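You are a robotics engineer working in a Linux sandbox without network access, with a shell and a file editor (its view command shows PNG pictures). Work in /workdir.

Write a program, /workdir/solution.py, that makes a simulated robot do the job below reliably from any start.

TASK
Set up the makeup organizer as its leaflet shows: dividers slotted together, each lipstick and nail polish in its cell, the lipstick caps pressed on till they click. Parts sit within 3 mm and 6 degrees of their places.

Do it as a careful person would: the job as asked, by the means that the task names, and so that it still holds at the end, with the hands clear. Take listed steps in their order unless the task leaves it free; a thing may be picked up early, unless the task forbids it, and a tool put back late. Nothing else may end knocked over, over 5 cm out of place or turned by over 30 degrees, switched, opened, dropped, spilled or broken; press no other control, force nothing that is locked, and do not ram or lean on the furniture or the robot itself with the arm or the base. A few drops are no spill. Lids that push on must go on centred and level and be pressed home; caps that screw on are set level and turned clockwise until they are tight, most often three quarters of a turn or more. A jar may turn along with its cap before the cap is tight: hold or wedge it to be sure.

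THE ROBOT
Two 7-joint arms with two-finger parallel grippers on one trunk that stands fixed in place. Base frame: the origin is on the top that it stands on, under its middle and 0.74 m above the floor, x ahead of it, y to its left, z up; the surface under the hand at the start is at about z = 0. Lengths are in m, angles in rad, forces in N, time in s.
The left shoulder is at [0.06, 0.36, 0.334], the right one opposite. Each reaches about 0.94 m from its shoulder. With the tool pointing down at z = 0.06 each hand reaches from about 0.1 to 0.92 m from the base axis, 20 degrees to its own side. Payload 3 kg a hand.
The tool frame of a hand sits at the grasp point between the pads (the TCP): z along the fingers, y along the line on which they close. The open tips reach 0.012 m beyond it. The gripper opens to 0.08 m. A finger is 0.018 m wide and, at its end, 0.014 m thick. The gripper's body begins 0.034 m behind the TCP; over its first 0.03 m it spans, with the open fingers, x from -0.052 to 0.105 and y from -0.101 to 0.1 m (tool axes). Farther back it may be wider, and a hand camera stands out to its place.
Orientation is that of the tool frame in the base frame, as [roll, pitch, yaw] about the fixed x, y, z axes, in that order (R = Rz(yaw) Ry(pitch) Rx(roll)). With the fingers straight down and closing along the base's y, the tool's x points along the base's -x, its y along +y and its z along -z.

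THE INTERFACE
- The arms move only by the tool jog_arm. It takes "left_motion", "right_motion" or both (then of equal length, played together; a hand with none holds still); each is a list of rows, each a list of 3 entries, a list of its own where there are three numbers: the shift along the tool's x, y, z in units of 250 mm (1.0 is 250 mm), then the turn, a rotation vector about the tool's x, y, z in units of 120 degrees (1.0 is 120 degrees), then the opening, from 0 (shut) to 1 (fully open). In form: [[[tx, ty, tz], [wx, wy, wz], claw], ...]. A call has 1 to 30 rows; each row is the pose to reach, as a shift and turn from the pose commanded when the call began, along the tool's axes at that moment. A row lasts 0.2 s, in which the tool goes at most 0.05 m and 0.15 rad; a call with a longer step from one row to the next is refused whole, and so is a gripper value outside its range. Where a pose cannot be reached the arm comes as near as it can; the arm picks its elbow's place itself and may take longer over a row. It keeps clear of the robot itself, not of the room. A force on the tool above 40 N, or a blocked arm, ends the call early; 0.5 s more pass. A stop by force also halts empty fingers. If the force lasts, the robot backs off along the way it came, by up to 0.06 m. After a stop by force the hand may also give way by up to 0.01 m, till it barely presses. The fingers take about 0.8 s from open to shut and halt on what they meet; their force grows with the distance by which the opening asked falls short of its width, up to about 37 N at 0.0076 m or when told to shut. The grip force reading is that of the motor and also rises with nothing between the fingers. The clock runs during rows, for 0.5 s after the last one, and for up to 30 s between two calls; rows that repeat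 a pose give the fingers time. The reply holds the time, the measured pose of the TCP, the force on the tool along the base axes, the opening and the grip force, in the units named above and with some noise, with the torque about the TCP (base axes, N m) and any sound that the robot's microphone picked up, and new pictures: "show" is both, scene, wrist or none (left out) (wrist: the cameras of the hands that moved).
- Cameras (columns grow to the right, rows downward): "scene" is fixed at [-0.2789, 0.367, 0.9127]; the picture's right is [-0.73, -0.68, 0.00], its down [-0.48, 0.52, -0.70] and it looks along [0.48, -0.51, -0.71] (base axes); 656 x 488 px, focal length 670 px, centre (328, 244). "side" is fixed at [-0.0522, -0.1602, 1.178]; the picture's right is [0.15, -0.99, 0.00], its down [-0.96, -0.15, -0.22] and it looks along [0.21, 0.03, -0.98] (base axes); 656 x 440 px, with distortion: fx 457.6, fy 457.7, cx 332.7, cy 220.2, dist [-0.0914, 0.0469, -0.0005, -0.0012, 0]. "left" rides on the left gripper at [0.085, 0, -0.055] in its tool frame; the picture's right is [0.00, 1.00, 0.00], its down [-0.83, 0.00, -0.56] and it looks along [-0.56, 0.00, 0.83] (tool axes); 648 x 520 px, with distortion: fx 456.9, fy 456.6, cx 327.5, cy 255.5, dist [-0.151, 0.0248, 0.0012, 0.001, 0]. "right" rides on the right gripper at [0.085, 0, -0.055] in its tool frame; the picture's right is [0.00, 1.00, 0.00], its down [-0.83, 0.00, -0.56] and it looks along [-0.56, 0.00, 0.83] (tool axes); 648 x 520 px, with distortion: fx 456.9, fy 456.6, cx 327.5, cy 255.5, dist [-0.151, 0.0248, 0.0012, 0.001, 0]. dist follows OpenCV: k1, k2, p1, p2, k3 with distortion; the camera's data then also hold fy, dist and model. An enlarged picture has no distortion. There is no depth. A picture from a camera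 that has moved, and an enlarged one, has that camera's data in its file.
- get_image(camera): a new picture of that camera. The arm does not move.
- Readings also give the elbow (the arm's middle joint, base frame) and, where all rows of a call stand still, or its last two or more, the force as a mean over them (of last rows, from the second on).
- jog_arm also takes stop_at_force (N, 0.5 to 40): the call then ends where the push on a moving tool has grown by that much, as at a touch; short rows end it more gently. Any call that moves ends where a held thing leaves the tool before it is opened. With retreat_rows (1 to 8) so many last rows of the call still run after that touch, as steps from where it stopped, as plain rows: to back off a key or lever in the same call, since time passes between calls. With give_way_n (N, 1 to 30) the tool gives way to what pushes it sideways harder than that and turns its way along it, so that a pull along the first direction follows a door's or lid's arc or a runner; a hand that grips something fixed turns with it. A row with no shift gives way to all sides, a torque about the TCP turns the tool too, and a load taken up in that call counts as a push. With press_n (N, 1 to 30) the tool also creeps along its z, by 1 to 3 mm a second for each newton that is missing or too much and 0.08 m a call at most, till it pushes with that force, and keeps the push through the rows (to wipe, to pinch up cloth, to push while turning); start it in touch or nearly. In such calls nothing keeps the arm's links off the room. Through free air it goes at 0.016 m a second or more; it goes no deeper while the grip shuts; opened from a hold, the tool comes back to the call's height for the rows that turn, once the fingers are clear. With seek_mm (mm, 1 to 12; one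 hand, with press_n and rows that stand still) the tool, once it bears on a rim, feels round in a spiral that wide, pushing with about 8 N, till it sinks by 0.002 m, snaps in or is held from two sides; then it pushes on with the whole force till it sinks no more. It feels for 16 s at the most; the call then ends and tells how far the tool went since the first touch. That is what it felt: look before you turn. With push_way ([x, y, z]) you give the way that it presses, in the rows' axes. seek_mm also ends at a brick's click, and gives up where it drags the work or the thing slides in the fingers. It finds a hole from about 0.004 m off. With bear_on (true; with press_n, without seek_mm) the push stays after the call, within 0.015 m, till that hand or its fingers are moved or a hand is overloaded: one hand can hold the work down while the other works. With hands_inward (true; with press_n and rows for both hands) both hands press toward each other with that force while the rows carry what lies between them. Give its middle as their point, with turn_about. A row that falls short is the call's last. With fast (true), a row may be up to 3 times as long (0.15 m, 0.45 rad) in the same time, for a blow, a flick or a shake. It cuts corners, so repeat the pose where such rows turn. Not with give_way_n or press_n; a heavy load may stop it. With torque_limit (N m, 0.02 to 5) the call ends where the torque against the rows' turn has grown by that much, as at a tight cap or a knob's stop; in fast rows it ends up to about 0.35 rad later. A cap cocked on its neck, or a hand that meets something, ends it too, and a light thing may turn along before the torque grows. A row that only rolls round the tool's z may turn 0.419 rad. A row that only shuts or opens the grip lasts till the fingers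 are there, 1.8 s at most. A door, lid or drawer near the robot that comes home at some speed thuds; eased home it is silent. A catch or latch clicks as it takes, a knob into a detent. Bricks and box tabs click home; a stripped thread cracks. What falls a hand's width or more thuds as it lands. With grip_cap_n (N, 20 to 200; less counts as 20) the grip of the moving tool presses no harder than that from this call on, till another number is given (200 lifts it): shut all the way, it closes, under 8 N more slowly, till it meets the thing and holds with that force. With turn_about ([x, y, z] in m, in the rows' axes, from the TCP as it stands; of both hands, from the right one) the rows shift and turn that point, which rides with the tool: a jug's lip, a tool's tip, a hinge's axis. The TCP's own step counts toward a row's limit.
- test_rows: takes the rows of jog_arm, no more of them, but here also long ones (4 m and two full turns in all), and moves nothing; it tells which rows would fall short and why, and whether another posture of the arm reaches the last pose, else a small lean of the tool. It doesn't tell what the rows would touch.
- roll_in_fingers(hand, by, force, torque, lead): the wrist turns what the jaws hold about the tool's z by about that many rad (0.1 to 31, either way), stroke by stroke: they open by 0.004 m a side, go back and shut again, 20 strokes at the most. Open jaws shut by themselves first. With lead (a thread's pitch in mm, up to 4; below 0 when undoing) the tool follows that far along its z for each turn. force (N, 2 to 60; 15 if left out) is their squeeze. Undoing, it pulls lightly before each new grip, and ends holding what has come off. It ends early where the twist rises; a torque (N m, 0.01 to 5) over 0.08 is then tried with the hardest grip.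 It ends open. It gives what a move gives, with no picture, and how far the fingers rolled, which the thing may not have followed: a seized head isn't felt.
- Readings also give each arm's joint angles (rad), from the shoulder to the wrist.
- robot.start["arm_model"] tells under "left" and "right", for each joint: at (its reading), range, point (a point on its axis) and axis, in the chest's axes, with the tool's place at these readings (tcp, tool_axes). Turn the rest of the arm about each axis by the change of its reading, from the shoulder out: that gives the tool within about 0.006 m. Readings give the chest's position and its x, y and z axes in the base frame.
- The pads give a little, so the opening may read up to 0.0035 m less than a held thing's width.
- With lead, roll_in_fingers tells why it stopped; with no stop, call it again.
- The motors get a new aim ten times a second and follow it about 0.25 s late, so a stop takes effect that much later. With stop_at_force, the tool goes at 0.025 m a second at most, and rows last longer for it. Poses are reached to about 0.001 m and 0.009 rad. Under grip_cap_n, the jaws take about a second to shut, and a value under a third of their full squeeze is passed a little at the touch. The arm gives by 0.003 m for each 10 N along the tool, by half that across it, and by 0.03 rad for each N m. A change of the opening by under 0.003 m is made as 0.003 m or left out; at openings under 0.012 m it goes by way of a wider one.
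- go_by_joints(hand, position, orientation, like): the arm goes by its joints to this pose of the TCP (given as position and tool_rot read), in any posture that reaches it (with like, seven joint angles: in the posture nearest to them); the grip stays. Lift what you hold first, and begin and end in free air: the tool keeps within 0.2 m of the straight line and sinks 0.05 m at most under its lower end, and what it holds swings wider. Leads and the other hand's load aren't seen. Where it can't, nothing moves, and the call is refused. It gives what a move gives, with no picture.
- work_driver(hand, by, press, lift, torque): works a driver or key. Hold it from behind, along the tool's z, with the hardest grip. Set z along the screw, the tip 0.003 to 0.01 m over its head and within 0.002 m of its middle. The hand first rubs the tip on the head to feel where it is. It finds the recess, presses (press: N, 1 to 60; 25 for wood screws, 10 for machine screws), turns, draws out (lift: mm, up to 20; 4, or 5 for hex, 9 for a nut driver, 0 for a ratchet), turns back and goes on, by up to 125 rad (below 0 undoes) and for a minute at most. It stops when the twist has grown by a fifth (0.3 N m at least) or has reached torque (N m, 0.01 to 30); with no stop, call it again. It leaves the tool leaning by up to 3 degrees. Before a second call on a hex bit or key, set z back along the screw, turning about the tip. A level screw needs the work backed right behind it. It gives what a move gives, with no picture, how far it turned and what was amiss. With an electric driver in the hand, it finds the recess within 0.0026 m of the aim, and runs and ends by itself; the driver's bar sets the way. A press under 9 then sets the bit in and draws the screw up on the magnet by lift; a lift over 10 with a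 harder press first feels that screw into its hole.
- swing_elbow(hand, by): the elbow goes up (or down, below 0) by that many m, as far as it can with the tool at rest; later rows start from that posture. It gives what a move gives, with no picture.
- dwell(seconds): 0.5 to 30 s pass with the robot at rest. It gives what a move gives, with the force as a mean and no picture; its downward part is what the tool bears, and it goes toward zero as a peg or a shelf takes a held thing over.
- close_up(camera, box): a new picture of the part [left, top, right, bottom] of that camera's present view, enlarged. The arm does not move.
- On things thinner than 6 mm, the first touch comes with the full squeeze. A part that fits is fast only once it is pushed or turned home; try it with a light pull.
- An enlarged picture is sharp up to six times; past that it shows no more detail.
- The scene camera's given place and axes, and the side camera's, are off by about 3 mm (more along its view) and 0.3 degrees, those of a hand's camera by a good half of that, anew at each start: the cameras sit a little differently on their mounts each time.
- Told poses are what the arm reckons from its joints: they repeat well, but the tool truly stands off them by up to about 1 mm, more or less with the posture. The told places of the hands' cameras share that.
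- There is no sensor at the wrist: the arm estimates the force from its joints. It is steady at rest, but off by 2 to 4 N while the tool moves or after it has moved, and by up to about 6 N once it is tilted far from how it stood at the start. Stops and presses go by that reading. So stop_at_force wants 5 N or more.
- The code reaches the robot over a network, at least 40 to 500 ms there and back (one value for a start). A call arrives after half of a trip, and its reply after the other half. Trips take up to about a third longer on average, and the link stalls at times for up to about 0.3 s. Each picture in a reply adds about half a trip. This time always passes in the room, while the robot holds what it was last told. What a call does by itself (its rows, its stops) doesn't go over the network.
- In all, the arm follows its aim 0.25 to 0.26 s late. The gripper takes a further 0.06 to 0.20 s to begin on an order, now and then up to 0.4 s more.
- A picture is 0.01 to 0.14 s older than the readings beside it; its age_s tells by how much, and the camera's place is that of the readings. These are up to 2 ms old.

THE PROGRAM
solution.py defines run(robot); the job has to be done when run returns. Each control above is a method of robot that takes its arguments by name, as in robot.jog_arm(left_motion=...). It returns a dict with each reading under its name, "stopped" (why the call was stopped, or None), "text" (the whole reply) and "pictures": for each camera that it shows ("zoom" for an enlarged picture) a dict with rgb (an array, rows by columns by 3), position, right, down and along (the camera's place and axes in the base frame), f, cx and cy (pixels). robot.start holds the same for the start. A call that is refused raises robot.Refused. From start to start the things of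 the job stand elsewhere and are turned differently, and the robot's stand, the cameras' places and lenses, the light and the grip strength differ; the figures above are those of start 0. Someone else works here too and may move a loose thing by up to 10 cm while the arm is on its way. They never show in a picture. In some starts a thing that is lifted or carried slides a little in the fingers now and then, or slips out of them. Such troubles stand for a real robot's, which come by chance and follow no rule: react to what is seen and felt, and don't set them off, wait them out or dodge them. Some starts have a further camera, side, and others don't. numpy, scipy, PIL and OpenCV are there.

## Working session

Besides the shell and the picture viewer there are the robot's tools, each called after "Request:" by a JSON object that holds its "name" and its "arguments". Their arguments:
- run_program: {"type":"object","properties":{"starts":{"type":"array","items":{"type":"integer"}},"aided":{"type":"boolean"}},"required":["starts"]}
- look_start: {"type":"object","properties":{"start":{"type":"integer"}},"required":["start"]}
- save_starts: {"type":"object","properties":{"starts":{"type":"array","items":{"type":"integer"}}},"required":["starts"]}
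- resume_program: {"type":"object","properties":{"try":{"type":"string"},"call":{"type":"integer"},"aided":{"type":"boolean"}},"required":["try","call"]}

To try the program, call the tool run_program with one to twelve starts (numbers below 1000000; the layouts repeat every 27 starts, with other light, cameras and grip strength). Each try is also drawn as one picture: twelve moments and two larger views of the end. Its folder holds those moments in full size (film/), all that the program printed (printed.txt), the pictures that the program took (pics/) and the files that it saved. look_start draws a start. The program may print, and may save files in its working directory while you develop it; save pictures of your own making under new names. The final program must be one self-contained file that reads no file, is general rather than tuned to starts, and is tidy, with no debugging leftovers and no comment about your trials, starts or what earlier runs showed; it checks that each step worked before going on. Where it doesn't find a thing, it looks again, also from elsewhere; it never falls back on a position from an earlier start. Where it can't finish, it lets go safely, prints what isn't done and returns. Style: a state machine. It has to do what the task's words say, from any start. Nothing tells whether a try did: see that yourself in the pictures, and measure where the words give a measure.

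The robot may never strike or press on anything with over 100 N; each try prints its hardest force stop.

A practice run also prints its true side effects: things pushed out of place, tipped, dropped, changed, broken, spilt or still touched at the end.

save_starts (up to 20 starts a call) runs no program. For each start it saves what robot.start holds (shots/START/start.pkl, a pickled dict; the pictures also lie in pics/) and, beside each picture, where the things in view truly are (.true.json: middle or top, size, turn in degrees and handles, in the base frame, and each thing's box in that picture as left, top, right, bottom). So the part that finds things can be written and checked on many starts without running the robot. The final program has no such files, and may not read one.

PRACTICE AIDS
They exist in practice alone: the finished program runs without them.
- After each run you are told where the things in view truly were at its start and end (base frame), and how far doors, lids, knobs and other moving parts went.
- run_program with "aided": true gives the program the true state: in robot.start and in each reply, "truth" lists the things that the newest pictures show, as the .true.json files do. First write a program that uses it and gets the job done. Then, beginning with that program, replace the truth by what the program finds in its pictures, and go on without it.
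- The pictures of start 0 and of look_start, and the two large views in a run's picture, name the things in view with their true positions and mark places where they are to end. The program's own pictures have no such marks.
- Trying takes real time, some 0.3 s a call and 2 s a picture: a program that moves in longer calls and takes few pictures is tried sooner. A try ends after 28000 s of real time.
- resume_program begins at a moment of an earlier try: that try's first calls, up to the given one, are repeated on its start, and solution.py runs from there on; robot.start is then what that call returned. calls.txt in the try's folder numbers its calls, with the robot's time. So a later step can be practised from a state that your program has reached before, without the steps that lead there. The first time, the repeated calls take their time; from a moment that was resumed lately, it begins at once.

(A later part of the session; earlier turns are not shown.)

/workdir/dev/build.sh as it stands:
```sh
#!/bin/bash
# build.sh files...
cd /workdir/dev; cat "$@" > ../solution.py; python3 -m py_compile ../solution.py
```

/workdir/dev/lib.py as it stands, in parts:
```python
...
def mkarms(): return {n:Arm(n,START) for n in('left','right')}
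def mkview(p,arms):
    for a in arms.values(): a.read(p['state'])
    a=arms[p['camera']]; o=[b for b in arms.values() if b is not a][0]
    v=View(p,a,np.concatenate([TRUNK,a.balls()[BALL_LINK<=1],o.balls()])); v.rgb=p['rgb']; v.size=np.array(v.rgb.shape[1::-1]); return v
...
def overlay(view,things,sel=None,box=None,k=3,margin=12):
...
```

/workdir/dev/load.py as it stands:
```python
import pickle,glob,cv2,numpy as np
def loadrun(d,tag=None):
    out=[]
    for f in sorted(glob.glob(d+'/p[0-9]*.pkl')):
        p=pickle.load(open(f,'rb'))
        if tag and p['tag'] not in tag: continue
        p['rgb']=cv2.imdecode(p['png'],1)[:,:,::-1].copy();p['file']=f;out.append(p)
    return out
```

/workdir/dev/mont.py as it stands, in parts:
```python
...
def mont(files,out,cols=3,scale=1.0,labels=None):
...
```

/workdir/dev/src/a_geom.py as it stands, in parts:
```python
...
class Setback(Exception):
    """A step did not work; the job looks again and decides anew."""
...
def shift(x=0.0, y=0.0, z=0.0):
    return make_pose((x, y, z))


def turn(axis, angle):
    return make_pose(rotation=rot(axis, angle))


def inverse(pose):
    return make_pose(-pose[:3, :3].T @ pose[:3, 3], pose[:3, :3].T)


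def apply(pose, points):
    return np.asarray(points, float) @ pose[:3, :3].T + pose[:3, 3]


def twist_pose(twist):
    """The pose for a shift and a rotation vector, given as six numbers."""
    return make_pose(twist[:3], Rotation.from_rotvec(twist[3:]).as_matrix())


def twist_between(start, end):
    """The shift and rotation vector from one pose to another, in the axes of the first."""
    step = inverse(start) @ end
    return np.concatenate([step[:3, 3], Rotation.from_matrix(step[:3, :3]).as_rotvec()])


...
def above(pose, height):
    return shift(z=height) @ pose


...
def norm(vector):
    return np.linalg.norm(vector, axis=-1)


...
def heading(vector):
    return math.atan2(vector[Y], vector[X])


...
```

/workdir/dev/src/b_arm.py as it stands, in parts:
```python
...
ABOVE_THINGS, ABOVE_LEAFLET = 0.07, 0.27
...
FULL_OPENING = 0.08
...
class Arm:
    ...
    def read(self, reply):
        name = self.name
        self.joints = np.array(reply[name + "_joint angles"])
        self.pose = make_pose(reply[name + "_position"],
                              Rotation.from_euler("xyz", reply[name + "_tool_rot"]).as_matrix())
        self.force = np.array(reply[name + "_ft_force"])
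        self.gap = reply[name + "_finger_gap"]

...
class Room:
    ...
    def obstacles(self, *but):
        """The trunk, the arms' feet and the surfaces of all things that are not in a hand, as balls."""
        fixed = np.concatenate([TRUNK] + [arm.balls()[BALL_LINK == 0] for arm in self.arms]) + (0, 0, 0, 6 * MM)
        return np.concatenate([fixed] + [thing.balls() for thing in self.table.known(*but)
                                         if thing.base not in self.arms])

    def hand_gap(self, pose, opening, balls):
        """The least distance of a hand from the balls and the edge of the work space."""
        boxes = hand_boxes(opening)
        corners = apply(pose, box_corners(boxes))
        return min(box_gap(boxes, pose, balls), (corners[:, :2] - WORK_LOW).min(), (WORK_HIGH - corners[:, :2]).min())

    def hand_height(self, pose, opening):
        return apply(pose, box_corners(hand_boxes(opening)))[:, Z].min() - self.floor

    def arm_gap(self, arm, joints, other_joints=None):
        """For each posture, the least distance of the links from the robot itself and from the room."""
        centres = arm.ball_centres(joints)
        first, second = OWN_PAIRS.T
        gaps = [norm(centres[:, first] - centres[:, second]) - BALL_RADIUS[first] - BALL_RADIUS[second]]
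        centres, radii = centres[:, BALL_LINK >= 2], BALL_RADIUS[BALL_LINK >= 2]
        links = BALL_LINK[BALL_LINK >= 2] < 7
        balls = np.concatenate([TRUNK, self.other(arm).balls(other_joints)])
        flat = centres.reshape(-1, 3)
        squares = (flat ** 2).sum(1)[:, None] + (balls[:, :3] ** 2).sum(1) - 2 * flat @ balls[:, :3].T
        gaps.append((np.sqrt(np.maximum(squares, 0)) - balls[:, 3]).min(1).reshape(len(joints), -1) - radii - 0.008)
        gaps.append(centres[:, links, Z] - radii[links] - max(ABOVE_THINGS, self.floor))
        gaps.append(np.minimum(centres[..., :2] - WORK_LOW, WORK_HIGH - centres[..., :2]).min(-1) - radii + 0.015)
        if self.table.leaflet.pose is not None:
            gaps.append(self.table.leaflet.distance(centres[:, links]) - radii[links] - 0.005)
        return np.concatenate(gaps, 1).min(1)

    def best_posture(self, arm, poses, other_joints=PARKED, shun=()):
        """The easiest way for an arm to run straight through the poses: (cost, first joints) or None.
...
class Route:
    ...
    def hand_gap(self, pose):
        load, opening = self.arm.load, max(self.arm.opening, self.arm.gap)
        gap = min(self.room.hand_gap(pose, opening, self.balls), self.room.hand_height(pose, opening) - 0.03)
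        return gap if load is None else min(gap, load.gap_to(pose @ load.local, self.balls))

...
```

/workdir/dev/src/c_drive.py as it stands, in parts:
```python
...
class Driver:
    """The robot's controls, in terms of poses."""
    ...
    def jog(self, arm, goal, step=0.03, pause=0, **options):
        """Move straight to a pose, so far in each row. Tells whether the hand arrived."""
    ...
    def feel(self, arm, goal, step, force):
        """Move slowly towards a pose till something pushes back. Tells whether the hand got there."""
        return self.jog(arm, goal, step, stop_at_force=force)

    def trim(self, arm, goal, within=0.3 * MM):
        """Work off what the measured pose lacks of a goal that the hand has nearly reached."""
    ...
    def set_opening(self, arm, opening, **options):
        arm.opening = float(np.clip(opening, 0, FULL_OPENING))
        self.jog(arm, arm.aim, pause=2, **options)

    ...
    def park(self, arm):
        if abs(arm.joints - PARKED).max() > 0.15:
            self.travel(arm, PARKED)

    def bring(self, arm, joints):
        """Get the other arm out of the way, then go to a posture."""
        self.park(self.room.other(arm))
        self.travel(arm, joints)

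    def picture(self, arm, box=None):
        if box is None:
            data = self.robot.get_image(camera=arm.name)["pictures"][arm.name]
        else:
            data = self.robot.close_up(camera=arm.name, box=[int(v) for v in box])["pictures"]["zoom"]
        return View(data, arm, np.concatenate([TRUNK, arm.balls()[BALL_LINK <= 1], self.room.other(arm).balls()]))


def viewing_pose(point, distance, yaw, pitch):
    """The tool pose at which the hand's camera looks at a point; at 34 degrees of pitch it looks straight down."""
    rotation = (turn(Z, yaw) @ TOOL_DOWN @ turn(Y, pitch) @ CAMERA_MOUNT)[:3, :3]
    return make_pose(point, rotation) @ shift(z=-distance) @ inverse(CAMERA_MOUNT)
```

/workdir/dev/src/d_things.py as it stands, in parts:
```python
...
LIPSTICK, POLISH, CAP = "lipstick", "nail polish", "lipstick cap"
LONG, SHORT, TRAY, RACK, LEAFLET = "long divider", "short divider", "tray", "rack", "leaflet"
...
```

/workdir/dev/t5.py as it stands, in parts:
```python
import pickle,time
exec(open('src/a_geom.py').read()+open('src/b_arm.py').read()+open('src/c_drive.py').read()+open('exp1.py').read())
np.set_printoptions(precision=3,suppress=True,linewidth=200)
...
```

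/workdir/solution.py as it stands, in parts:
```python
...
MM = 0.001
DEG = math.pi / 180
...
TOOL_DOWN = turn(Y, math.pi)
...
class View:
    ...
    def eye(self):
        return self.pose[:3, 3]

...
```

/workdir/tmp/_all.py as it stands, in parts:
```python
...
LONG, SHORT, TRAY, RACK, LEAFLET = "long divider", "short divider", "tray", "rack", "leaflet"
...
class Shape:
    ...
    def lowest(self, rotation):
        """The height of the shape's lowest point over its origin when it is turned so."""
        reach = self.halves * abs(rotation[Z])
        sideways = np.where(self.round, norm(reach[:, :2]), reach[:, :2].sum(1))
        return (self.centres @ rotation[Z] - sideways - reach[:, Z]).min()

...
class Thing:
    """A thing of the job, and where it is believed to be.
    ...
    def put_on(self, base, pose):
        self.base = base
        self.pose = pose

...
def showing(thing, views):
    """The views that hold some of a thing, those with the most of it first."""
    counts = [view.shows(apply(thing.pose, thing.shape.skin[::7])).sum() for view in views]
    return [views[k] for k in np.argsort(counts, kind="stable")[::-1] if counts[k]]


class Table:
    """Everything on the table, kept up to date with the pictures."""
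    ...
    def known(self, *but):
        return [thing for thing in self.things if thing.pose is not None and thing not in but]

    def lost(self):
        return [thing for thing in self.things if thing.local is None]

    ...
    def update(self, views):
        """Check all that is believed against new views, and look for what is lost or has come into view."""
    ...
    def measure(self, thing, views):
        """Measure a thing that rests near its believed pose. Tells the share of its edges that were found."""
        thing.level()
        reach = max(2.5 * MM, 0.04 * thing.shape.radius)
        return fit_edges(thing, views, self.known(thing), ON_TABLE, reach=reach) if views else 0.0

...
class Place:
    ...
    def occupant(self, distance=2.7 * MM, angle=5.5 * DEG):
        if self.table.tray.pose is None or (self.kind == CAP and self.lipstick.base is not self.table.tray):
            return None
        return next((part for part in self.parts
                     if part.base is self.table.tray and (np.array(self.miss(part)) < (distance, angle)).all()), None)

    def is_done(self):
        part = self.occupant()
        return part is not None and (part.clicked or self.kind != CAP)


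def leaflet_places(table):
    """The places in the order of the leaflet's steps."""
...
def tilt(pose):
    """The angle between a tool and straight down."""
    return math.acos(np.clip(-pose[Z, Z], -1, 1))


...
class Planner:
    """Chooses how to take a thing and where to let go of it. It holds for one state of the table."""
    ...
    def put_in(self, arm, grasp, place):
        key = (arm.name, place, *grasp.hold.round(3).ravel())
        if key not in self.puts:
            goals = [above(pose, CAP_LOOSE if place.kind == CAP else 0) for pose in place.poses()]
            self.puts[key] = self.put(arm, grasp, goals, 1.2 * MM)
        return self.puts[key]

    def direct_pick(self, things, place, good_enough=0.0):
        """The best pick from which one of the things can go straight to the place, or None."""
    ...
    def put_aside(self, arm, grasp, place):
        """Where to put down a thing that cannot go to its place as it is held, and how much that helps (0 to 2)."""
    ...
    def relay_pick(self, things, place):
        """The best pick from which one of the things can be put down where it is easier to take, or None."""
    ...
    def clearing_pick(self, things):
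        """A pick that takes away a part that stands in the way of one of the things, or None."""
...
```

```bash
cd /workdir/dev; cat > src/h_job.py <<'E'


# ---------------------------------------------------------------- the job

OVERVIEW = [(0.4, 0.22), (0.15, -0.04), (0.45, -0.1), (0.3, -0.3), (0.2, -0.56), (0.55, -0.55)]
CALIBRATION_VIEWS = [(0.17, 0, 0), (0.33, 34, 90), (0.2, 60, 180), (0.2, -12, 270), (0.3, 62, 0), (0.17, 34, 180),
                     (0.3, -8, 90)]
IN_HAND = (1.0 * MM, 0.5 * MM, 0.7 * MM, 0.3 * DEG, 0.8 * DEG, 0.4 * DEG)
FAST, SLOW, CREEP = 15 * MM, 3 * MM, 1 * MM
ENTRY = 34 * MM
MOST_SETBACKS = 40


class Job:
    """A state machine: each state is a method that does one step and returns the next state."""

    def __init__(self, robot):
        self.table = Table()
        self.driver = Driver(robot, self.table)
        self.room = self.driver.room
        self.places = leaflet_places(self.table)
        self.place = self.arm = self.grasp = self.target = None
        self.setbacks = 0
        self.views = []

    def run(self):
        state = self.survey
        while state:
            try:
                state = state()
            except Setback as setback:
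                print("setback:", setback)
                self.setbacks += 1
                state = self.recover if self.setbacks < MOST_SETBACKS else self.finish

    # ---- looking

    def planner(self):
        return Planner(self.room, self.driver.shunned)

    def look(self, arm):
        view = self.driver.picture(arm)
        self.table.update([view])
        return view

    def view_of(self, point, distance, arms, pitches=(34, 22, 46, 10), yaws=CIRCLE[::2]):
        """Bring a camera to look at a point and take a picture, or return None."""
        balls, options = self.room.obstacles(), []
        for rank, pitch in enumerate(pitches):
            for arm, yaw in itertools.product(arms, yaws):
                pose = viewing_pose(point, distance, yaw, pitch * DEG)
                if min(self.room.hand_gap(pose, FULL_OPENING, balls), self.room.hand_height(pose, 0) - 0.04) > 0.02:
                    found = self.room.best_posture(arm, [pose], shun=self.driver.shunned)
                    if found:
                        options.append((found[0] + 0.3 * rank + 0.1 * abs(found[1] - arm.joints).max(), arm, found[1]))
            if any(option[0] < 0.3 * rank + 0.6 for option in options):
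                break
        for _, arm, joints in sorted(options, key=lambda option: option[0])[:3]:
            if self.driver.try_to_bring(arm, joints):
                return self.driver.picture(arm)
        return None

    def survey(self):
        left, right = self.driver.arms
        for arm in self.driver.arms:
            self.driver.jog(arm, above(arm.aim, max(0, 0.35 - arm.pose[Z, 3])))
        views = [self.view_of((x, y, 0), 0.46, [left if y > -0.2 else right]) for x, y in OVERVIEW]
        self.views = [view for view in views if view]
        self.table.update(self.views)
        return self.calibrate

    def calibrate(self):
        tray = self.table.tray
        for arm in self.driver.arms[::-1]:
            views = [self.view_of(tray.middle, distance, [arm], (pitch, (pitch + 34) / 2),
                                  heading(tray.pose[:3, X]) + np.radians([yaw, yaw - 35, yaw + 35]))
                     for distance, pitch, yaw in CALIBRATION_VIEWS]
            views = [view for view in views if view]
            miss = calibrate(arm, views, self.table)
            print("calibrated", arm.name, len(views), miss)
        for thing in self.table.known(tray, self.table.leaflet):
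            if thing.base is None:
                self.table.measure(thing, showing(thing, self.views))
        return self.choose

    def search(self):
        spots = [thing.last_seen[:2, 3] for thing in self.table.lost() if thing.last_seen is not None] + OVERVIEW
        for x, y in spots:
            view = self.view_of((x, y, 0), 0.42, self.driver.arms)
            if view:
                self.table.update([view])
            if not self.table.lost():
                return self.choose
        raise Setback("not found: " + ", ".join(thing.name for thing in self.table.lost()))

    # ---- one part

    def choose(self):
        if self.table.lost():
            return self.search
        self.place = place = next((place for place in self.places if not place.is_done()), None)
        if place is None:
            return self.finish
        if place.occupant():
            return self.press
        placed = [other.occupant() for other in self.places]
        things = [part for part in place.parts if part not in placed]
        planner = self.planner()
        pick = planner.direct_pick(things, place) or planner.relay_pick(things, place)
        if pick is None:
            pick, self.place = planner.clearing_pick(things), None
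        if pick is None:
            raise Setback("no way to take the " + things[0].name)
        self.arm, self.grasp, self.target = pick.reach.arm, pick.grasp, pick.reach
        return self.approach

    def approach(self):
        driver, arm, grasp, thing = self.driver, self.arm, self.grasp, self.grasp.thing
        driver.set_opening(arm, grasp.opening)
        grip = inverse(thing.pose) @ grasp.pose
        driver.bring(arm, self.target.joints)
        pose = grasp.pose
        for _ in range(3):
            view = self.look(arm)
            if thing.pose is None:
                raise Setback("the %s is not where it was" % thing.name)
            if thing.base is not None:
                self.table.measure(thing.base, [view])
            for other in self.table.known(self.table.leaflet, thing):
                if other.base is None and norm(other.middle - thing.middle) < 0.1:
                    self.table.measure(other, showing(other, [view]))
            support = self.table.measure(thing, [view])
            before, pose = pose, thing.pose @ grip
            change = twist_between(before, pose)
            if norm(change[:3]) > 15 * MM or norm(change[3:]) > 12 * DEG:
                return self.choose
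            if self.room.hand_gap(pose, grasp.opening, self.room.obstacles()) < 1.2 * MM:
                return self.choose
            driver.jog(arm, above(pose, HOVER), FAST)
            if norm(change[:3]) < 2.5 * MM and norm(change[3:]) < 2 * DEG:
                self.grasp = grasp._replace(pose=pose)
                return self.take
        raise Setback("the %s could not be measured" % thing.name)

    def take(self):
        driver, arm, grasp, thing = self.driver, self.arm, self.grasp, self.grasp.thing
        if not driver.feel(arm, grasp.pose, SLOW, 12):
            raise Setback("the hand met something on its way to the " + thing.name)
        driver.trim(arm, grasp.pose)
        driver.set_opening(arm, 0)
        if not max(grasp.width - 4.5 * MM, 0.6 * MM) < arm.gap < grasp.width + 2 * MM:
            driver.set_opening(arm, grasp.opening)
            raise Setback("the fingers did not close on the " + thing.name)
        thing.base, thing.local, thing.clicked = arm, grasp.hold, False
        arm.load, arm.held_gap = thing, arm.gap
        driver.jog(arm, above(grasp.pose, 30 * MM), SLOW)
        driver.jog(arm, above(grasp.pose, HOVER), FAST)
        return self.carry

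    def measure_load(self, view):
        arm, thing = self.arm, self.arm.load
        support = fit_edges(thing, [view], self.table.known(thing), IN_HAND, arm.pose)
        self.grasp = self.grasp._replace(hold=thing.local)
        return support

    def carry(self):
        arm, place, planner = self.arm, self.place, self.planner()
        self.measure_load(self.look(arm))
        self.target = place and planner.put_in(arm, self.grasp, place)
        state = self.insert if self.target else self.set_down
        self.target = self.target or planner.put_aside(arm, self.grasp, place)[1]
        if self.target is None:
            raise Setback("no way to put down the " + arm.load.name)
        self.driver.bring(arm, self.target.joints)
        return state

    def aim_at_place(self):
        """Measure the tray and the held thing in one picture. Gives the tool pose at which the thing is in place."""
        arm, place, table = self.arm, self.place, self.table
        view = self.look(arm)
        if table.tray.pose is None:
            raise Setback("the tray is not where it was")
        table.measure(table.tray, [view])
        if place.kind == CAP:
            table.measure(place.lipstick, [view])
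        self.measure_load(view)
        thing = arm.load
        goal = min(place.poses(), key=lambda pose: norm(twist_between(pose, thing.pose)[3:]))
        if thing.is_round:
            goal = goal @ turn(Z, twist_between(goal, thing.pose)[5])
        return goal @ inverse(thing.local)

    def insert(self):
        driver, arm, place, thing = self.driver, self.arm, self.place, self.arm.load
        seat = self.aim_at_place()
        driver.jog(arm, above(seat, arm.aim[Z, 3] - seat[Z, 3]), FAST)
        if not driver.feel(arm, above(seat, ENTRY), SLOW, 12):
            raise Setback("the %s met something above the tray" % thing.name)
        for _ in range(3):
            seat = self.aim_at_place()
            miss = twist_between(arm.pose, above(seat, ENTRY))
            if norm(miss[:3]) < 0.3 * MM and norm(miss[3:]) < 0.25 * DEG:
                break
            driver.jog(arm, arm.aim @ twist_pose(miss), SLOW, pause=1)
        arm.aim = arm.pose
        end = CAP_LOOSE if place.kind == CAP else -2.5 * MM
        driver.feel(arm, above(seat, end), CREEP, 8)
        left = arm.pose[Z, 3] - seat[Z, 3]
        print("inserted", thing.name, "left %.1f" % (left * 1e3))
        if left > max(end, 0) + 2 * MM:
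            raise Setback("the %s did not go in" % thing.name)
        self.let_go(self.table.tray)
        if place.kind == CAP:
            thing.pose = above(thing.pose, -CAP_LOOSE)
        return self.check

    def set_down(self):
        arm, thing = self.arm, self.arm.load
        self.measure_load(self.look(arm))
        pose = self.target.pose
        drop = (pose @ thing.local)[Z, 3] + thing.shape.lowest((pose @ thing.local)[:3, :3])
        pose = above(pose, -drop)
        self.driver.feel(arm, above(pose, 6 * MM), SLOW, 12)
        self.driver.feel(arm, above(pose, -1.5 * MM), CREEP, 6)
        self.let_go(None)
        return self.check

    def let_go(self, base):
        driver, arm, thing = self.driver, self.arm, self.arm.load
        arm.load = None
        thing.put_on(base, thing.pose)
        driver.set_opening(arm, self.grasp.width + RELEASE_PLAY)
        start = arm.aim
        driver.jog(arm, above(start, 30 * MM), SLOW)
        driver.jog(arm, above(start, HOVER), FAST)

    def check(self):
        thing, table = self.grasp.thing, self.table
        view = self.look(self.arm)
        if thing.pose is None:
            raise Setback("the %s is not where it was put" % thing.name)
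        if thing.base is not None:
            table.measure(thing.base, [view])
        table.measure(thing, [view])
        return self.choose

    def press(self):
        driver, place, planner = self.driver, self.place, self.planner()
        cap = place.occupant()
        top = shift(*apply(place.poses()[0], (0, 0, cap.shape.bounds[1, Z] + 12 * MM)))
        balls = self.room.obstacles(cap)
        poses = [top @ turn(Z, heading(self.table.tray.pose[:3, X]) + yaw) @ TOOL_DOWN for yaw in CIRCLE[::2]]
        reaches = [planner.reach(arm, pose) for arm in driver.arms for pose in poses
                   if self.room.hand_gap(pose, 0, balls) > 3 * MM]
        reach = min((reach for reach in reaches if reach), key=lambda reach: reach.cost + (reach.arm is not self.arm))
        self.arm = arm = reach.arm
        driver.set_opening(arm, 0)
        driver.bring(arm, reach.joints)
        driver.feel(arm, above(reach.pose, 22 * MM), SLOW, 12)
        driver.feel(arm, above(reach.pose, -14 * MM), CREEP, 30)
        print("pressed", (arm.pose[Z, 3] - reach.pose[Z, 3]) * 1e3)
        cap.clicked = True
        driver.jog(arm, above(reach.pose, HOVER), FAST)
        return self.choose

    def recover(self):
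        for arm in self.driver.arms:
            if arm.pose[Z, 3] < 0.11:
                self.driver.jog(arm, above(arm.aim, 30 * MM), SLOW)
                self.driver.jog(arm, above(arm.aim, 0.05), FAST)
        return self.carry if self.arm and self.arm.load else self.choose

    def finish(self):
        for arm in self.driver.arms:
            self.driver.park(arm)
        for place in self.places:
            if not place.is_done():
                print("not done:", place.name)


def run(robot):
    Job(robot).run()
E
python3 - <<'E'
def sub(f,a,b):
    s=open(f).read(); assert s.count(a)>=1,(f,a); open(f,'w').write(s.replace(a,b,1))
sub('/workdir/dev/src/c_drive.py','''    def picture(''','''    def try_to_bring(self, arm, joints):
        load = arm.load
        try:
            self.bring(arm, joints)
        except Setback:
            if arm.load is not load:
                raise
            return False
        return True

    def picture(''')
E
cat > dbg.py <<'E'


# ---- dev only
import pickle, time as _time, os, sys as _sys, builtins as _b, traceback as _tb
np.set_printoptions(precision=3, suppress=True, linewidth=200)
_LOG=open('log.txt','w',buffering=1); _T0=_time.time()
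def log(*a): _b.print(*a,file=_LOG)
def print(*a): log('>>',*a); (_b.print(*a) if str(a[0]).startswith(('setback','not done','END')) else None)
def short(r): return ' | '.join(l for l in r['text'].split('\n') if not l.startswith(('left_','right_','chest','time','left joints','right joints','truth','stops so far')))[:260]
def _mm(v): return '['+' '.join('%.1f'%(x*1e3) for x in v)+']'
def _tw(t): return _mm(t[:3])+'('+' '.join('%.2f'%(x/DEG) for x in t[3:])+')'
class Spy:
    def __init__(s, robot):
        s.r=robot; s.start=robot.start; s.Refused=robot.Refused; s.n=0; s.last=robot.start; s.truth=robot.start.get('truth'); s.tag=''; s.pic=None
    def __getattr__(s, name):
        def f(**kw):
            s.flush()
            try: r=getattr(s.r,name)(**kw)
            except s.Refused as e:
                log('  REFUSED',name,e); raise
            s.n+=1
            if r.get('truth'): s.truth=r['truth']
            if 'time' in r and name!='get_image':
                s.last=r
                h=kw.get('hand') or ('left' if 'left_motion' in kw else 'right')
                extra=short(r)
                if extra or r['stopped'] or (name=='jog_arm' and s.tag not in('survey','calibrate')):
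                    log('    #%d %.1f %s %s p%s F%s gap %.1f/%.0f %s'%(s.n,r['time'],name[:3],h[0],_mm(r[h+'_position']),r[h+'_ft_force'],r[h+'_finger_gap']*1e3,r[h+'_grasp_force'],extra))
            for c,p in r.get('pictures',{}).items():
                d={k:v for k,v in p.items() if k!='rgb'}
                d['png']=cv2.imencode('.png',p['rgb'][:,:,::-1])[1]
                d['camera']=kw.get('camera');d['truth']=r.get('truth');d['tag']=s.tag
                d['state']={k:v for k,v in s.last.items() if k.startswith(('left_','right_'))}
                d['n']=s.n; d['before']=s.model(); s.pic=d; log('    #%d picture'%s.n)
            return r
        return f
    def model(s):
        T=s.job.table; idx=lambda b: None if b is None else b.name if isinstance(b,Arm) else T.things.index(b)
        return dict(things=[(idx(t.base),None if t.local is None else t.local.copy(),t.clicked) for t in T.things],arms={a.name:(a.mount_error.copy(),a.mat_tint,a.held_gap,a.opening) for a in s.job.driver.arms})
    def flush(s):
        if s.pic: s.pic['after']=s.model(); pickle.dump(s.pic,open('p%04d.pkl'%s.pic['n'],'wb')); s.pic=None
def _vs_truth(th):
    c=[np.array(t['centre']) for t in (SPY.truth or []) if t['name']==(th.name if th.kind!=TRAY else 'makeup organizer')]
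    if not c or th.pose is None: return ''
    return ' vs truth '+_mm(min((th.middle-x for x in c),key=norm))
_fit=fit_edges
def fit_edges(thing,views,*a,**k):
    p=thing.pose; m=thing.middle; s=_fit(thing,views,*a,**k); caller=_sys._getframe(2).f_code.co_name; c1=_sys._getframe(1).f_code.co_name
    if SPY.tag not in('survey','calibrate') and caller!='settle':
        held=isinstance(thing.base,Arm); R=thing.base.pose[:3,:3] if held else np.eye(3)
        log('      fit%s %s s=%.2f d%s%s'%(' held' if held else '',thing.name,s,_tw(np.r_[(thing.middle-m)@R,Rotation.from_matrix(thing.pose[:3,:3]@p[:3,:3].T).as_rotvec()@R]),_vs_truth(thing)))
    return s
_lose=Thing.lose
def _lose2(s): log('      LOST',s.name); _lose(s)
Thing.lose=_lose2
_find=Table.find
def _find2(s,t,v):
    r=_find(s,t,v)
    if r and SPY.tag!='survey': log('      FOUND',t.name,_mm(t.middle),'up',t.pose[2,:3],_vs_truth(t))
    return r
Table.find=_find2
class Stop(BaseException): pass
def _wrap(name):
    f=getattr(Job,name)
    def g(s):
        SPY.tag=name
        log('%s [%.0fs real %.0fs] %s'%(name.upper(),SPY.last['time'],_time.time()-_T0,'%s %s tilt %.0f'%(s.grasp.thing.name,s.arm.name,tilt(s.target.pose)/DEG) if name in('approach','insert','set_down') else ''))
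        HOOK(s,name)
        return f(s)
    g.__name__=name; setattr(Job,name,g)
for _n in STATES if 'STATES' in globals() else 'survey calibrate search choose approach take carry insert set_down check press recover finish inspect hand_over'.split():
    if hasattr(Job,_n): _wrap(_n)
def HOOK(job,name):
    if job.setbacks>=LIMIT: raise Stop
LIMIT=6
def run(robot):
    global SPY
    SPY=Spy(robot); job=SPY.job=Job(SPY)
    try: job.run()
    except Stop: print('END stopped by dev hook')
    except Exception: log(_tb.format_exc()); print('END crash',_tb.format_exc()[-300:])
    SPY.flush(); print('END t=%.0f real=%.0f setbacks=%d'%(SPY.last['time'],_time.time()-_T0,job.setbacks))
E
./build.sh src/*.py dbg.py
```

```text
(no output)
```

Request:
{"name": "run_program", "arguments": {"starts": [2], "aided": true}}

```text
start 2: the program ran to its end; ended at 2 s after 2 calls; force stops 0; side effects: none; picture: runs/009_start2/film.png
truly, at the start (base frame, m): makeup organizer middle [0.299, -0.044, 0.017], turned 81.0 degrees; long divider middle [0.416, 0.136, 0.022], turned -118.0 degrees; short divider middle [0.38, 0.155, 0.022], turned -118.0 degrees; short divider middle [0.345, 0.173, 0.022], turned -118.0 degrees; short divider middle [0.309, 0.192, 0.022], turned -118.0 degrees; red lipstick middle [0.377, -0.434, 0.033], turned -173.0 degrees; red nail polish middle [0.287, -0.362, 0.036], turned 64.0 degrees; pink lipstick middle [0.152, -0.227, 0.033], turned -91.0 degrees; pink nail polish middle [0.461, -0.145, 0.036], turned -63.0 degrees; orange lipstick middle [0.382, -0.584, 0.033], turned 165.0 degrees; orange nail polish middle [0.627, -0.397, 0.036], turned -27.0 degrees; purple lipstick middle [0.141, -0.465, 0.033],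 turned -19.0 degrees; purple nail polish middle [0.237, -0.191, 0.036], turned -138.0 degrees; lipstick cap middle [0.266, -0.424, 0.012], turned -74.0 degrees; lipstick cap middle [0.273, -0.571, 0.012], turned 143.0 degrees; lipstick cap middle [0.421, -0.283, 0.012], turned -141.0 degrees
truly, at the end (base frame, m): makeup organizer middle [0.299, -0.044, 0.017], turned 81.0 degrees; long divider middle [0.416, 0.136, 0.022], turned -118.0 degrees; short divider middle [0.38, 0.155, 0.022], turned -118.0 degrees; short divider middle [0.345, 0.173, 0.022], turned -118.0 degrees; short divider middle [0.309, 0.192, 0.022], turned -118.0 degrees; red lipstick middle [0.377, -0.434, 0.033], turned -173.0 degrees; red nail polish middle [0.287, -0.362, 0.036], turned 64.0 degrees; pink lipstick middle [0.152, -0.227, 0.033], turned -91.0 degrees; pink nail polish middle [0.461, -0.145, 0.036], turned -63.0 degrees; orange lipstick middle [0.382, -0.584, 0.033], turned 165.0 degrees; orange nail polish middle [0.627, -0.397, 0.036], turned -27.0 degrees; purple lipstick middle [0.141, -0.465, 0.033], turned -19.0 degrees; purple nail polish middle [0.237, -0.191, 0.036], turned -138.0 degrees; lipstick cap middle [0.266, -0.424, 0.012], turned -74.0 degrees; lipstick cap middle [0.273, -0.571, 0.012], turned 143.0 degrees; lipstick cap middle [0.421, -0.283, 0.012], turned -141.0 degrees
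END crash **k); caller=_sys._getframe(2).f_code.co_name; c1=_sys._getframe(1).f_code.co_name
                                    ~~~~^^^^^^^^^^^^^^^^^^^^
  File "solution.py", line 1038, in fit_edges
    pixel = min(view.pixel_size(thing.middle) for view in views)
ValueError: min() iterable argument is empty

END t=2 real=2 setbacks=0
```

```bash
cd /workdir/dev; python3 - <<'E'
def sub(f,a,b):
    s=open(f).read(); assert s.count(a)>=1,(f,a); open(f,'w').write(s.replace(a,b,1))
sub('src/b_arm.py',"        gaps.append(centres[:, links, Z] - radii[links] - max(ABOVE_THINGS, self.floor))\n",
"""        lowest = np.maximum(ABOVE_THINGS, self.floor * (centres[:, links, X] > 0.3))
        gaps.append(centres[:, links, Z] - radii[links] - lowest)
""")
E
./build.sh src/*.py dbg.py
```

```text
(no output)
```

Request:
{"name": "run_program", "arguments": {"starts": [2], "aided": true}}

```text
start 2: the program ran to its end; ended at 326 s after 210 calls; force stops 0; side effects: mk short0 is still touched; picture: runs/010_start2/film.png
truly, at the start (base frame, m): makeup organizer middle [0.299, -0.044, 0.017], turned 81.0 degrees; long divider middle [0.416, 0.136, 0.022], turned -118.0 degrees; short divider middle [0.38, 0.155, 0.022], turned -118.0 degrees; short divider middle [0.345, 0.173, 0.022], turned -118.0 degrees; short divider middle [0.309, 0.192, 0.022], turned -118.0 degrees; red lipstick middle [0.377, -0.434, 0.033], turned -173.0 degrees; red nail polish middle [0.287, -0.362, 0.036], turned 64.0 degrees; pink lipstick middle [0.152, -0.227, 0.033], turned -91.0 degrees; pink nail polish middle [0.461, -0.145, 0.036], turned -63.0 degrees; orange lipstick middle [0.382, -0.584, 0.033], turned 165.0 degrees; orange nail polish middle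 [0.627, -0.397, 0.036], turned -27.0 degrees; purple lipstick middle [0.141, -0.465, 0.033], turned -19.0 degrees; purple nail polish middle [0.237, -0.191, 0.036], turned -138.0 degrees; lipstick cap middle [0.266, -0.424, 0.012], turned -74.0 degrees; lipstick cap middle [0.273, -0.571, 0.012], turned 143.0 degrees; lipstick cap middle [0.421, -0.283, 0.012], turned -141.0 degrees
truly, at the end (base frame, m): makeup organizer middle [0.298, -0.044, 0.017], turned 81.0 degrees; long divider middle [0.302, -0.044, 0.024], turned -99.0 degrees; short divider middle [0.301, -0.044, 0.04], turned 170.0 degrees; short divider middle [0.34, 0.174, 0.022], turned -117.0 degrees; short divider middle [0.305, 0.192, 0.022], turned -117.0 degrees; red lipstick middle [0.377, -0.434, 0.033], turned -173.0 degrees; red nail polish middle [0.287, -0.362, 0.036], turned 64.0 degrees; pink lipstick middle [0.152, -0.227, 0.033], turned -91.0 degrees; pink nail polish middle [0.461, -0.145, 0.036], turned -63.0 degrees; orange lipstick middle [0.382, -0.584, 0.033], turned 165.0 degrees; orange nail polish middle [0.627, -0.397, 0.036], turned -27.0 degrees; purple lipstick middle [0.141, -0.465, 0.033], turned -19.0 degrees; purple nail polish middle [0.237, -0.191, 0.036], turned -138.0 degrees; lipstick cap middle [0.266, -0.424, 0.012], turned -74.0 degrees; lipstick cap middle [0.273, -0.571, 0.012], turned 143.0 degrees; lipstick cap middle [0.421, -0.283, 0.012], turned -141.0 degrees
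setback: the short divider did not go in
setback: the short divider did not go in
setback: the short divider did not go in
setback: the short divider did not go in
setback: the short divider did not go in
setback: the short divider did not go in
END stopped by dev hook
END t=326 real=334 setbacks=6
```

```bash
cd /workdir/runs/010_start2; ls | head -5; head -120 log.txt | cut -c1-230
```

```text
calls.txt
film
film.png
log.txt
p0006.pkl
SURVEY [0s real 0s] 
    #6 picture
    #8 picture
    #11 picture
    #18 picture
    #21 picture
    #24 picture
CALIBRATE [34s real 29s] 
    #29 picture
    #31 picture
    #39 picture
    #44 picture
    #48 picture
    #52 picture
    #55 picture
>> calibrated right 7 0.0009215639015974033
    #61 picture
    #64 picture
    #68 picture
    #73 picture
    #76 picture
    #79 picture
    #82 picture
>> calibrated left 7 0.0004790787320947275
CHOOSE [130s real 90s] 
APPROACH [130s real 90s] long divider left tilt 0
    #83 133.7 jog l p[407.9 -62.5 197.6] F[0.7, 0.2, -1.2] gap 22.0/0 
    #85 picture
      fit rack s=0.68 d[-1.2 -0.1 0.1](-0.01 -0.00 0.04)
      fit rack s=0.68 d[-0.0 0.0 0.1](-0.01 -0.00 -0.00)
      fit long divider s=0.36 d[2.2 0.1 -0.2](-0.00 0.01 1.91) vs truth [-2.5 1.0 -0.1]
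    #86 137.1 jog l p[421.7 154.6 121.3] F[0.1, 1.4, -0.8] gap 22.0/0 
TAKE [137s real 95s] 
    #87 143.6 jog l p[422.2 155.1 35.5] F[-0.9, 0.6, -0.2] gap 22.0/0 
    #88 144.7 jog l p[422.4 155.2 36.8] F[-0.3, 0.7, 0.1] gap 22.0/0 
    #89 145.8 jog l p[422.3 155.0 35.6] F[0.3, 0.6, -0.2] gap 22.0/0 
    #90 146.8 jog l p[422.1 154.1 35.7] F[0.5, 0.4, 0.5] gap 22.0/0 
    #91 148.5 jog l p[422.1 154.2 35.8] F[0.3, 0.7, 0.3] gap 3.1/34 
    #92 151.1 jog l p[421.8 154.3 66.1] F[-1.2, -0.7, 0.0] gap 3.1/34 
    #93 152.6 jog l p[422.2 154.9 121.0] F[-1.1, 1.0, 1.3] gap 3.1/34 
CARRY [153s real 107s] 
    #94 picture
      fit held long divider s=0.92 d[0.4 -0.1 -0.1](0.14 -0.47 -0.10) vs truth [-0.6 -0.6 0.1]
INSERT [155s real 111s] long divider left tilt 1
    #96 picture
      fit tray s=0.64 d[-0.2 0.4 -0.1](0.14 -0.02 -0.07) vs truth [-0.9 0.0 -0.6]
      fit held long divider s=0.96 d[0.2 -0.3 0.3](0.01 -0.54 0.03) vs truth [-0.3 -0.0 -0.3]
    #97 156.2 jog l p[305.2 -25.5 123.7] F[-0.8, -0.4, -0.3] gap 3.1/34 
    #98 160.2 jog l p[305.6 -26.3 73.2] F[-2.2, 1.2, -0.9] gap 3.1/34 
    #99 picture
      fit tray s=0.61 d[0.1 0.0 0.4](0.12 -0.01 0.03) vs truth [-0.9 0.1 -0.1]
      fit held long divider s=0.93 d[0.0 -0.2 0.2](0.02 0.20 -0.02) vs truth [0.1 -0.2 -0.5]
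    #100 161.7 jog l p[305.8 -25.3 73.2] F[-1.1, 2.3, -0.6] gap 3.1/34 
    #101 picture
      fit tray s=0.60 d[0.3 -0.2 0.2](0.18 -0.02 -0.00) vs truth [-0.6 -0.1 -0.3]
      fit held long divider s=0.91 d[-0.3 0.5 0.1](0.03 0.04 0.14) vs truth [-0.2 -0.4 -0.7]
    #102 163.2 jog l p[304.7 -25.5 73.0] F[-1.0, 1.5, -1.0] gap 3.1/34 
    #103 picture
      fit tray s=0.61 d[-0.3 -0.1 0.1](0.16 -0.04 0.01) vs truth [-0.9 -0.2 -0.4]
      fit held long divider s=0.92 d[-0.2 -0.3 0.1](-0.01 0.08 -0.14) vs truth [-0.6 -0.9 -0.9]
    #104 164.7 jog l p[305.1 -25.8 73.4] F[0.2, 1.7, -1.9] gap 3.1/34 
    #105 169.2 jog l p[305.3 -25.8 55.6] F[0.2, 1.4, -1.2] gap 3.1/34 
    #106 173.6 jog l p[305.4 -25.4 37.6] F[0.1, 0.7, 2.0] gap 3.1/34 
>> inserted long divider left -1.6
    #107 175.1 jog l p[305.4 -25.5 36.6] F[-0.8, -0.2, -0.1] gap 11.1/0 
    #108 177.8 jog l p[305.8 -25.3 67.1] F[-1.2, 2.5, -1.6] gap 11.1/0 
    #109 179.3 jog l p[305.2 -24.2 122.2] F[-0.7, 0.9, -1.4] gap 11.1/0 
CHECK [179s real 134s] 
    #110 picture
      fit tray s=0.67 d[-0.0 0.0 -0.1](0.12 -0.03 0.06) vs truth [-0.9 -0.2 -0.6]
      fit long divider s=0.89 d[0.6 0.8 -0.1](0.01 -0.06 0.07) vs truth [-0.4 -0.1 0.1]
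CHOOSE [179s real 135s] 
APPROACH [179s real 135s] short divider left tilt 0
    #111 181.7 jog l p[305.2 -24.3 121.9] F[-0.8, 0.7, -1.4] gap 22.1/0 
    #113 picture
      LOST long divider
      fit rack s=0.69 d[-2.0 0.6 0.4](-0.04 0.01 0.86)
      fit rack s=0.70 d[-0.0 0.0 0.4](-0.05 0.01 0.00)
      fit short divider s=0.35 d[0.6 0.0 -0.0](0.01 0.03 4.39) vs truth [-2.4 0.4 0.4]
    #114 184.8 jog l p[367.2 139.6 121.3] F[-0.4, 2.2, -0.9] gap 22.1/0 
    #115 picture
      fit rack s=0.69 d[0.3 0.2 0.5](-0.06 0.02 0.02)
      fit rack s=0.69 d[-0.0 -0.0 0.5](-0.06 0.02 0.00)
      fit short divider s=0.59 d[1.4 -0.6 0.1](-0.01 -0.01 -3.65) vs truth [-0.7 -0.0 0.7]
    #116 186.0 jog l p[368.3 139.7 122.5] F[0.3, 0.9, -1.4] gap 22.1/0 
    #117 picture
      fit rack s=0.70 d[0.0 -0.3 0.4](-0.06 0.02 0.00)
      fit rack s=0.70 d[-0.0 0.0 0.4](-0.06 0.02 -0.00)
      fit short divider s=0.71 d[0.3 -0.2 0.2](0.04 0.10 -0.48) vs truth [-0.4 -0.5 0.5]
    #118 187.3 jog l p[368.3 139.7 122.4] F[-0.6, 0.3, -1.7] gap 22.1/0 
TAKE [187s real 140s] 
    #119 193.8 jog l p[368.9 139.2 37.5] F[1.6, 1.3, -1.2] gap 22.1/0 
    #120 194.8 jog l p[368.8 139.3 36.1] F[1.3, 2.1, -0.1] gap 22.1/0 
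    #121 195.9 jog l p[368.7 139.3 36.0] F[1.4, 2.2, 0.1] gap 22.1/0 
    #122 197.0 jog l p[368.7 139.5 37.1] F[0.6, 3.1, 0.1] gap 22.1/0 
    #123 198.5 jog l p[368.7 139.6 37.0] F[0.5, 2.9, -0.1] gap 3.1/34 
    #124 201.2 jog l p[368.4 139.5 66.7] F[-0.4, -0.2, 0.7] gap 3.1/34 
    #125 202.7 jog l p[367.8 140.1 121.9] F[-0.5, 1.5, -1.3] gap 3.1/34 
CARRY [203s real 151s] 
    #126 picture
      fit held short divider s=0.87 d[-0.5 -0.0 0.9](-0.13 -0.64 0.09) vs truth [-0.5 -0.3 -0.0]
INSERT [205s real 154s] short divider left tilt 1
    #128 picture
      fit tray s=0.66 d[0.5 -0.0 0.3](-0.02 -0.20 -0.00) vs truth [-0.4 -0.2 -0.2]
      fit held short divider s=0.79 d[0.4 0.6 0.2](0.00 -0.01 -0.02) vs truth [-0.3 0.0 0.2]
    #129 206.3 jog l p[281.2 -40.9 123.8] F[1.3, 1.6, -0.3] gap 3.1/34 
    #130 210.3 jog l p[280.9 -41.0 73.1] F[-0.7, 1.4, -1.3] gap 3.1/34 
    #131 picture
      fit tray s=0.61 d[-0.3 0.0 0.4](-0.06 -0.14 -0.01) vs truth [-0.7 -0.2 -0.1]
      fit held short divider s=0.82 d[-0.3 -0.2 -0.0](0.14 -0.00 -0.01) vs truth [-0.6 0.0 -0.6]
    #132 211.8 jog l p[280.8 -40.9 73.2] F[-0.7, 1.1, -0.9] gap 3.1/34 
    #133 picture
      fit tray s=0.61 d[0.0 -0.0 0.5](-0.07 -0.12 0.01) vs truth [-0.7 -0.2 -0.0]
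      fit held short divider s=0.83 d[0.0 0.1 0.1](0.08 -0.11 0.06) vs truth [-0.7 -0.1 -0.5]
    #134 213.3 jog l p[280.9 -41.0 74.3] F[-0.1, 1.3, 0.4] gap 3.1/34 
    #135 picture
      fit tray s=0.62 d[0.1 0.0 0.7](-0.06 -0.13 -0.00) vs truth [-0.5 -0.2 0.2]
      fit held short divider s=0.83 d[0.0 -0.2 -0.0](0.07 -0.01 -0.02) vs truth [-0.6 0.1 -0.5]
    #136 214.8 jog l p[280.2 -41.7 73.1] F[0.4, 0.3, -0.5] gap 3.1/34 
    #137 219.2 jog l p[280.7 -41.5 59.6] F[-0.5, 0.4, -0.8] gap 3.1/34 stopped in row 18 (left hand): the force on the tool changed by as much as was asked; the commanded pose now lies on the row's line, as far along as the tool g
```

```bash
cd /workdir/dev; cat > show.py <<'E'
from lib import *
import sys
def restore(p,which='after'):
    arms=mkarms(); m=p[which]; T=Table()
    for n,a in arms.items(): a.mount_error,a.mat_tint,a.held_gap,a.opening=m['arms'][n]
    v=mkview(p,arms)
    for t,(b,l,c) in zip(T.things,m['things']):
        t.base=None if b is None else arms[b] if isinstance(b,str) else T.things[b]; t.local=l; t.clicked=c
        if isinstance(b,str): arms[b].load=t
    return T,v,arms
def getpic(run,n):
    p=pickle.load(open(glob.glob('/workdir/runs/%s*/p%04d.pkl'%(run,int(n)))[0],'rb')); p['rgb']=cv2.imdecode(p['png'],1)[:,:,::-1].copy(); return p
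if __name__=='__main__':
    ims=[];labs=[]; run=sys.argv[1]
    for a in sys.argv[2:]:
        if '_' in a: run=a; continue
        a=a.split(':'); n=a[0].rstrip('br'); p=getpic(run,n); T,v,arms=restore(p,'before' if 'b' in a[0] else 'after')
        box=tuple(map(int,a[1].split(','))) if len(a)>1 else (0,0,648,520)
        ims.append(overlay(v,[] if 'r' in a[0] else [t for t in T.known() if t.kind!=LEAFLET],box=box,k=700/(box[2]-box[0]))); labs.append(a[0]+' '+p['tag'])
    mont(ims,'/workdir/tmp/m.png',min(len(ims),2 if len(ims)<5 else 3),1 if len(ims)<5 else 0.75,labs)
E
python3 show.py 010_start2 85 113b 117 135; grep -v "jog l\|picture" ../runs/010_start2/log.txt | sed -n '75,110p' | cut -c1-150; grep -m1 "stopped in" ../runs/010_start2/log.txt
```

```text
      fit held short divider s=0.75 d[0.2 -0.1 -0.4](-0.05 0.39 0.05) vs truth [-1.3 -0.4 -0.8]
      fit tray s=0.65 d[0.0 -0.3 0.6](-0.07 -0.11 -0.01) vs truth [-0.4 -0.4 0.1]
      fit held short divider s=0.73 d[-0.0 0.4 -0.3](0.03 0.26 0.04) vs truth [-1.6 -0.7 -0.3]
>> inserted short divider left 9.9
>> setback: the short divider did not go in
RECOVER [264s real 239s] 
CARRY [268s real 245s] 
      fit held short divider s=0.65 d[-0.1 0.0 -0.9](-0.02 0.79 -0.11) vs truth [-2.6 -0.4 -2.9]
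INSERT [270s real 247s] short divider left tilt 2
      fit tray s=0.67 d[-0.0 0.1 0.2](-0.06 -0.12 0.03) vs truth [-0.4 -0.3 -0.3]
      fit held short divider s=0.71 d[-0.4 0.1 -1.5](-0.04 1.26 -0.28) vs truth [-2.6 0.1 -0.7]
      fit tray s=0.64 d[-0.1 0.1 0.5](-0.07 -0.15 0.02) vs truth [-0.5 -0.2 -0.0]
      fit held short divider s=0.66 d[0.0 0.0 -1.6](-0.04 1.08 -0.04) vs truth [-2.4 -0.2 1.3]
      fit tray s=0.64 d[-0.0 -0.1 0.6](-0.06 -0.13 0.01) vs truth [-0.5 -0.3 0.1]
      fit held short divider s=0.70 d[0.3 0.0 -1.1](-0.06 0.82 0.00) vs truth [-2.2 -0.5 2.1]
      fit tray s=0.64 d[0.1 0.0 0.6](-0.06 -0.13 -0.00) vs truth [-0.4 -0.3 0.1]
      fit held short divider s=0.74 d[0.2 0.3 -0.7](-0.02 0.56 0.12) vs truth [-1.9 -0.2 3.2]
>> inserted short divider left 14.9
>> setback: the short divider did not go in
RECOVER [286s real 272s] 
CARRY [290s real 278s] 
      fit held short divider s=0.84 d[-1.1 0.1 -1.2](-0.01 0.87 -0.19) vs truth [-3.0 0.0 3.1]
INSERT [292s real 280s] short divider left tilt 7
      fit tray s=0.65 d[-0.2 0.5 0.4](-0.06 -0.07 -0.12) vs truth [-0.6 0.3 -0.1]
      fit held short divider s=0.83 d[-0.0 -0.4 -0.6](-0.01 0.58 -0.29) vs truth [-2.6 -0.3 3.6]
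      fit tray s=0.63 d[0.4 -0.1 0.7](-0.06 -0.14 0.02) vs truth [-0.2 0.2 0.2]
      fit held short divider s=0.70 d[0.9 0.1 -0.5](-0.06 0.31 0.04) vs truth [-1.4 -0.1 4.7]
      fit tray s=0.63 d[-0.2 -0.5 0.5](-0.08 -0.11 0.00) vs truth [-0.4 -0.3 -0.0]
      fit held short divider s=0.67 d[0.1 0.3 -0.4](-0.10 0.04 0.08) vs truth [-1.2 -1.0 4.5]
      fit tray s=0.63 d[0.1 0.2 0.8](-0.05 -0.12 0.01) vs truth [-0.3 -0.1 0.3]
      fit held short divider s=0.68 d[0.2 -0.1 -0.4](-0.06 0.10 -0.07) vs truth [-1.6 -0.6 4.7]
>> inserted short divider left 19.3
>> setback: the short divider did not go in
RECOVER [306s real 303s] 
CARRY [310s real 309s] 
      fit held short divider s=0.88 d[-0.0 0.0 0.1](-0.01 0.24 -0.05) vs truth [-1.4 -0.3 4.5]
    #137 219.2 jog l p[280.7 -41.5 59.6] F[-0.5, 0.4, -0.8] gap 3.1/34 stopped in row 18 (left hand): the force on the tool changed by as much as was asked; the commanded pose now lies on the row's line, as far along as the tool got
```

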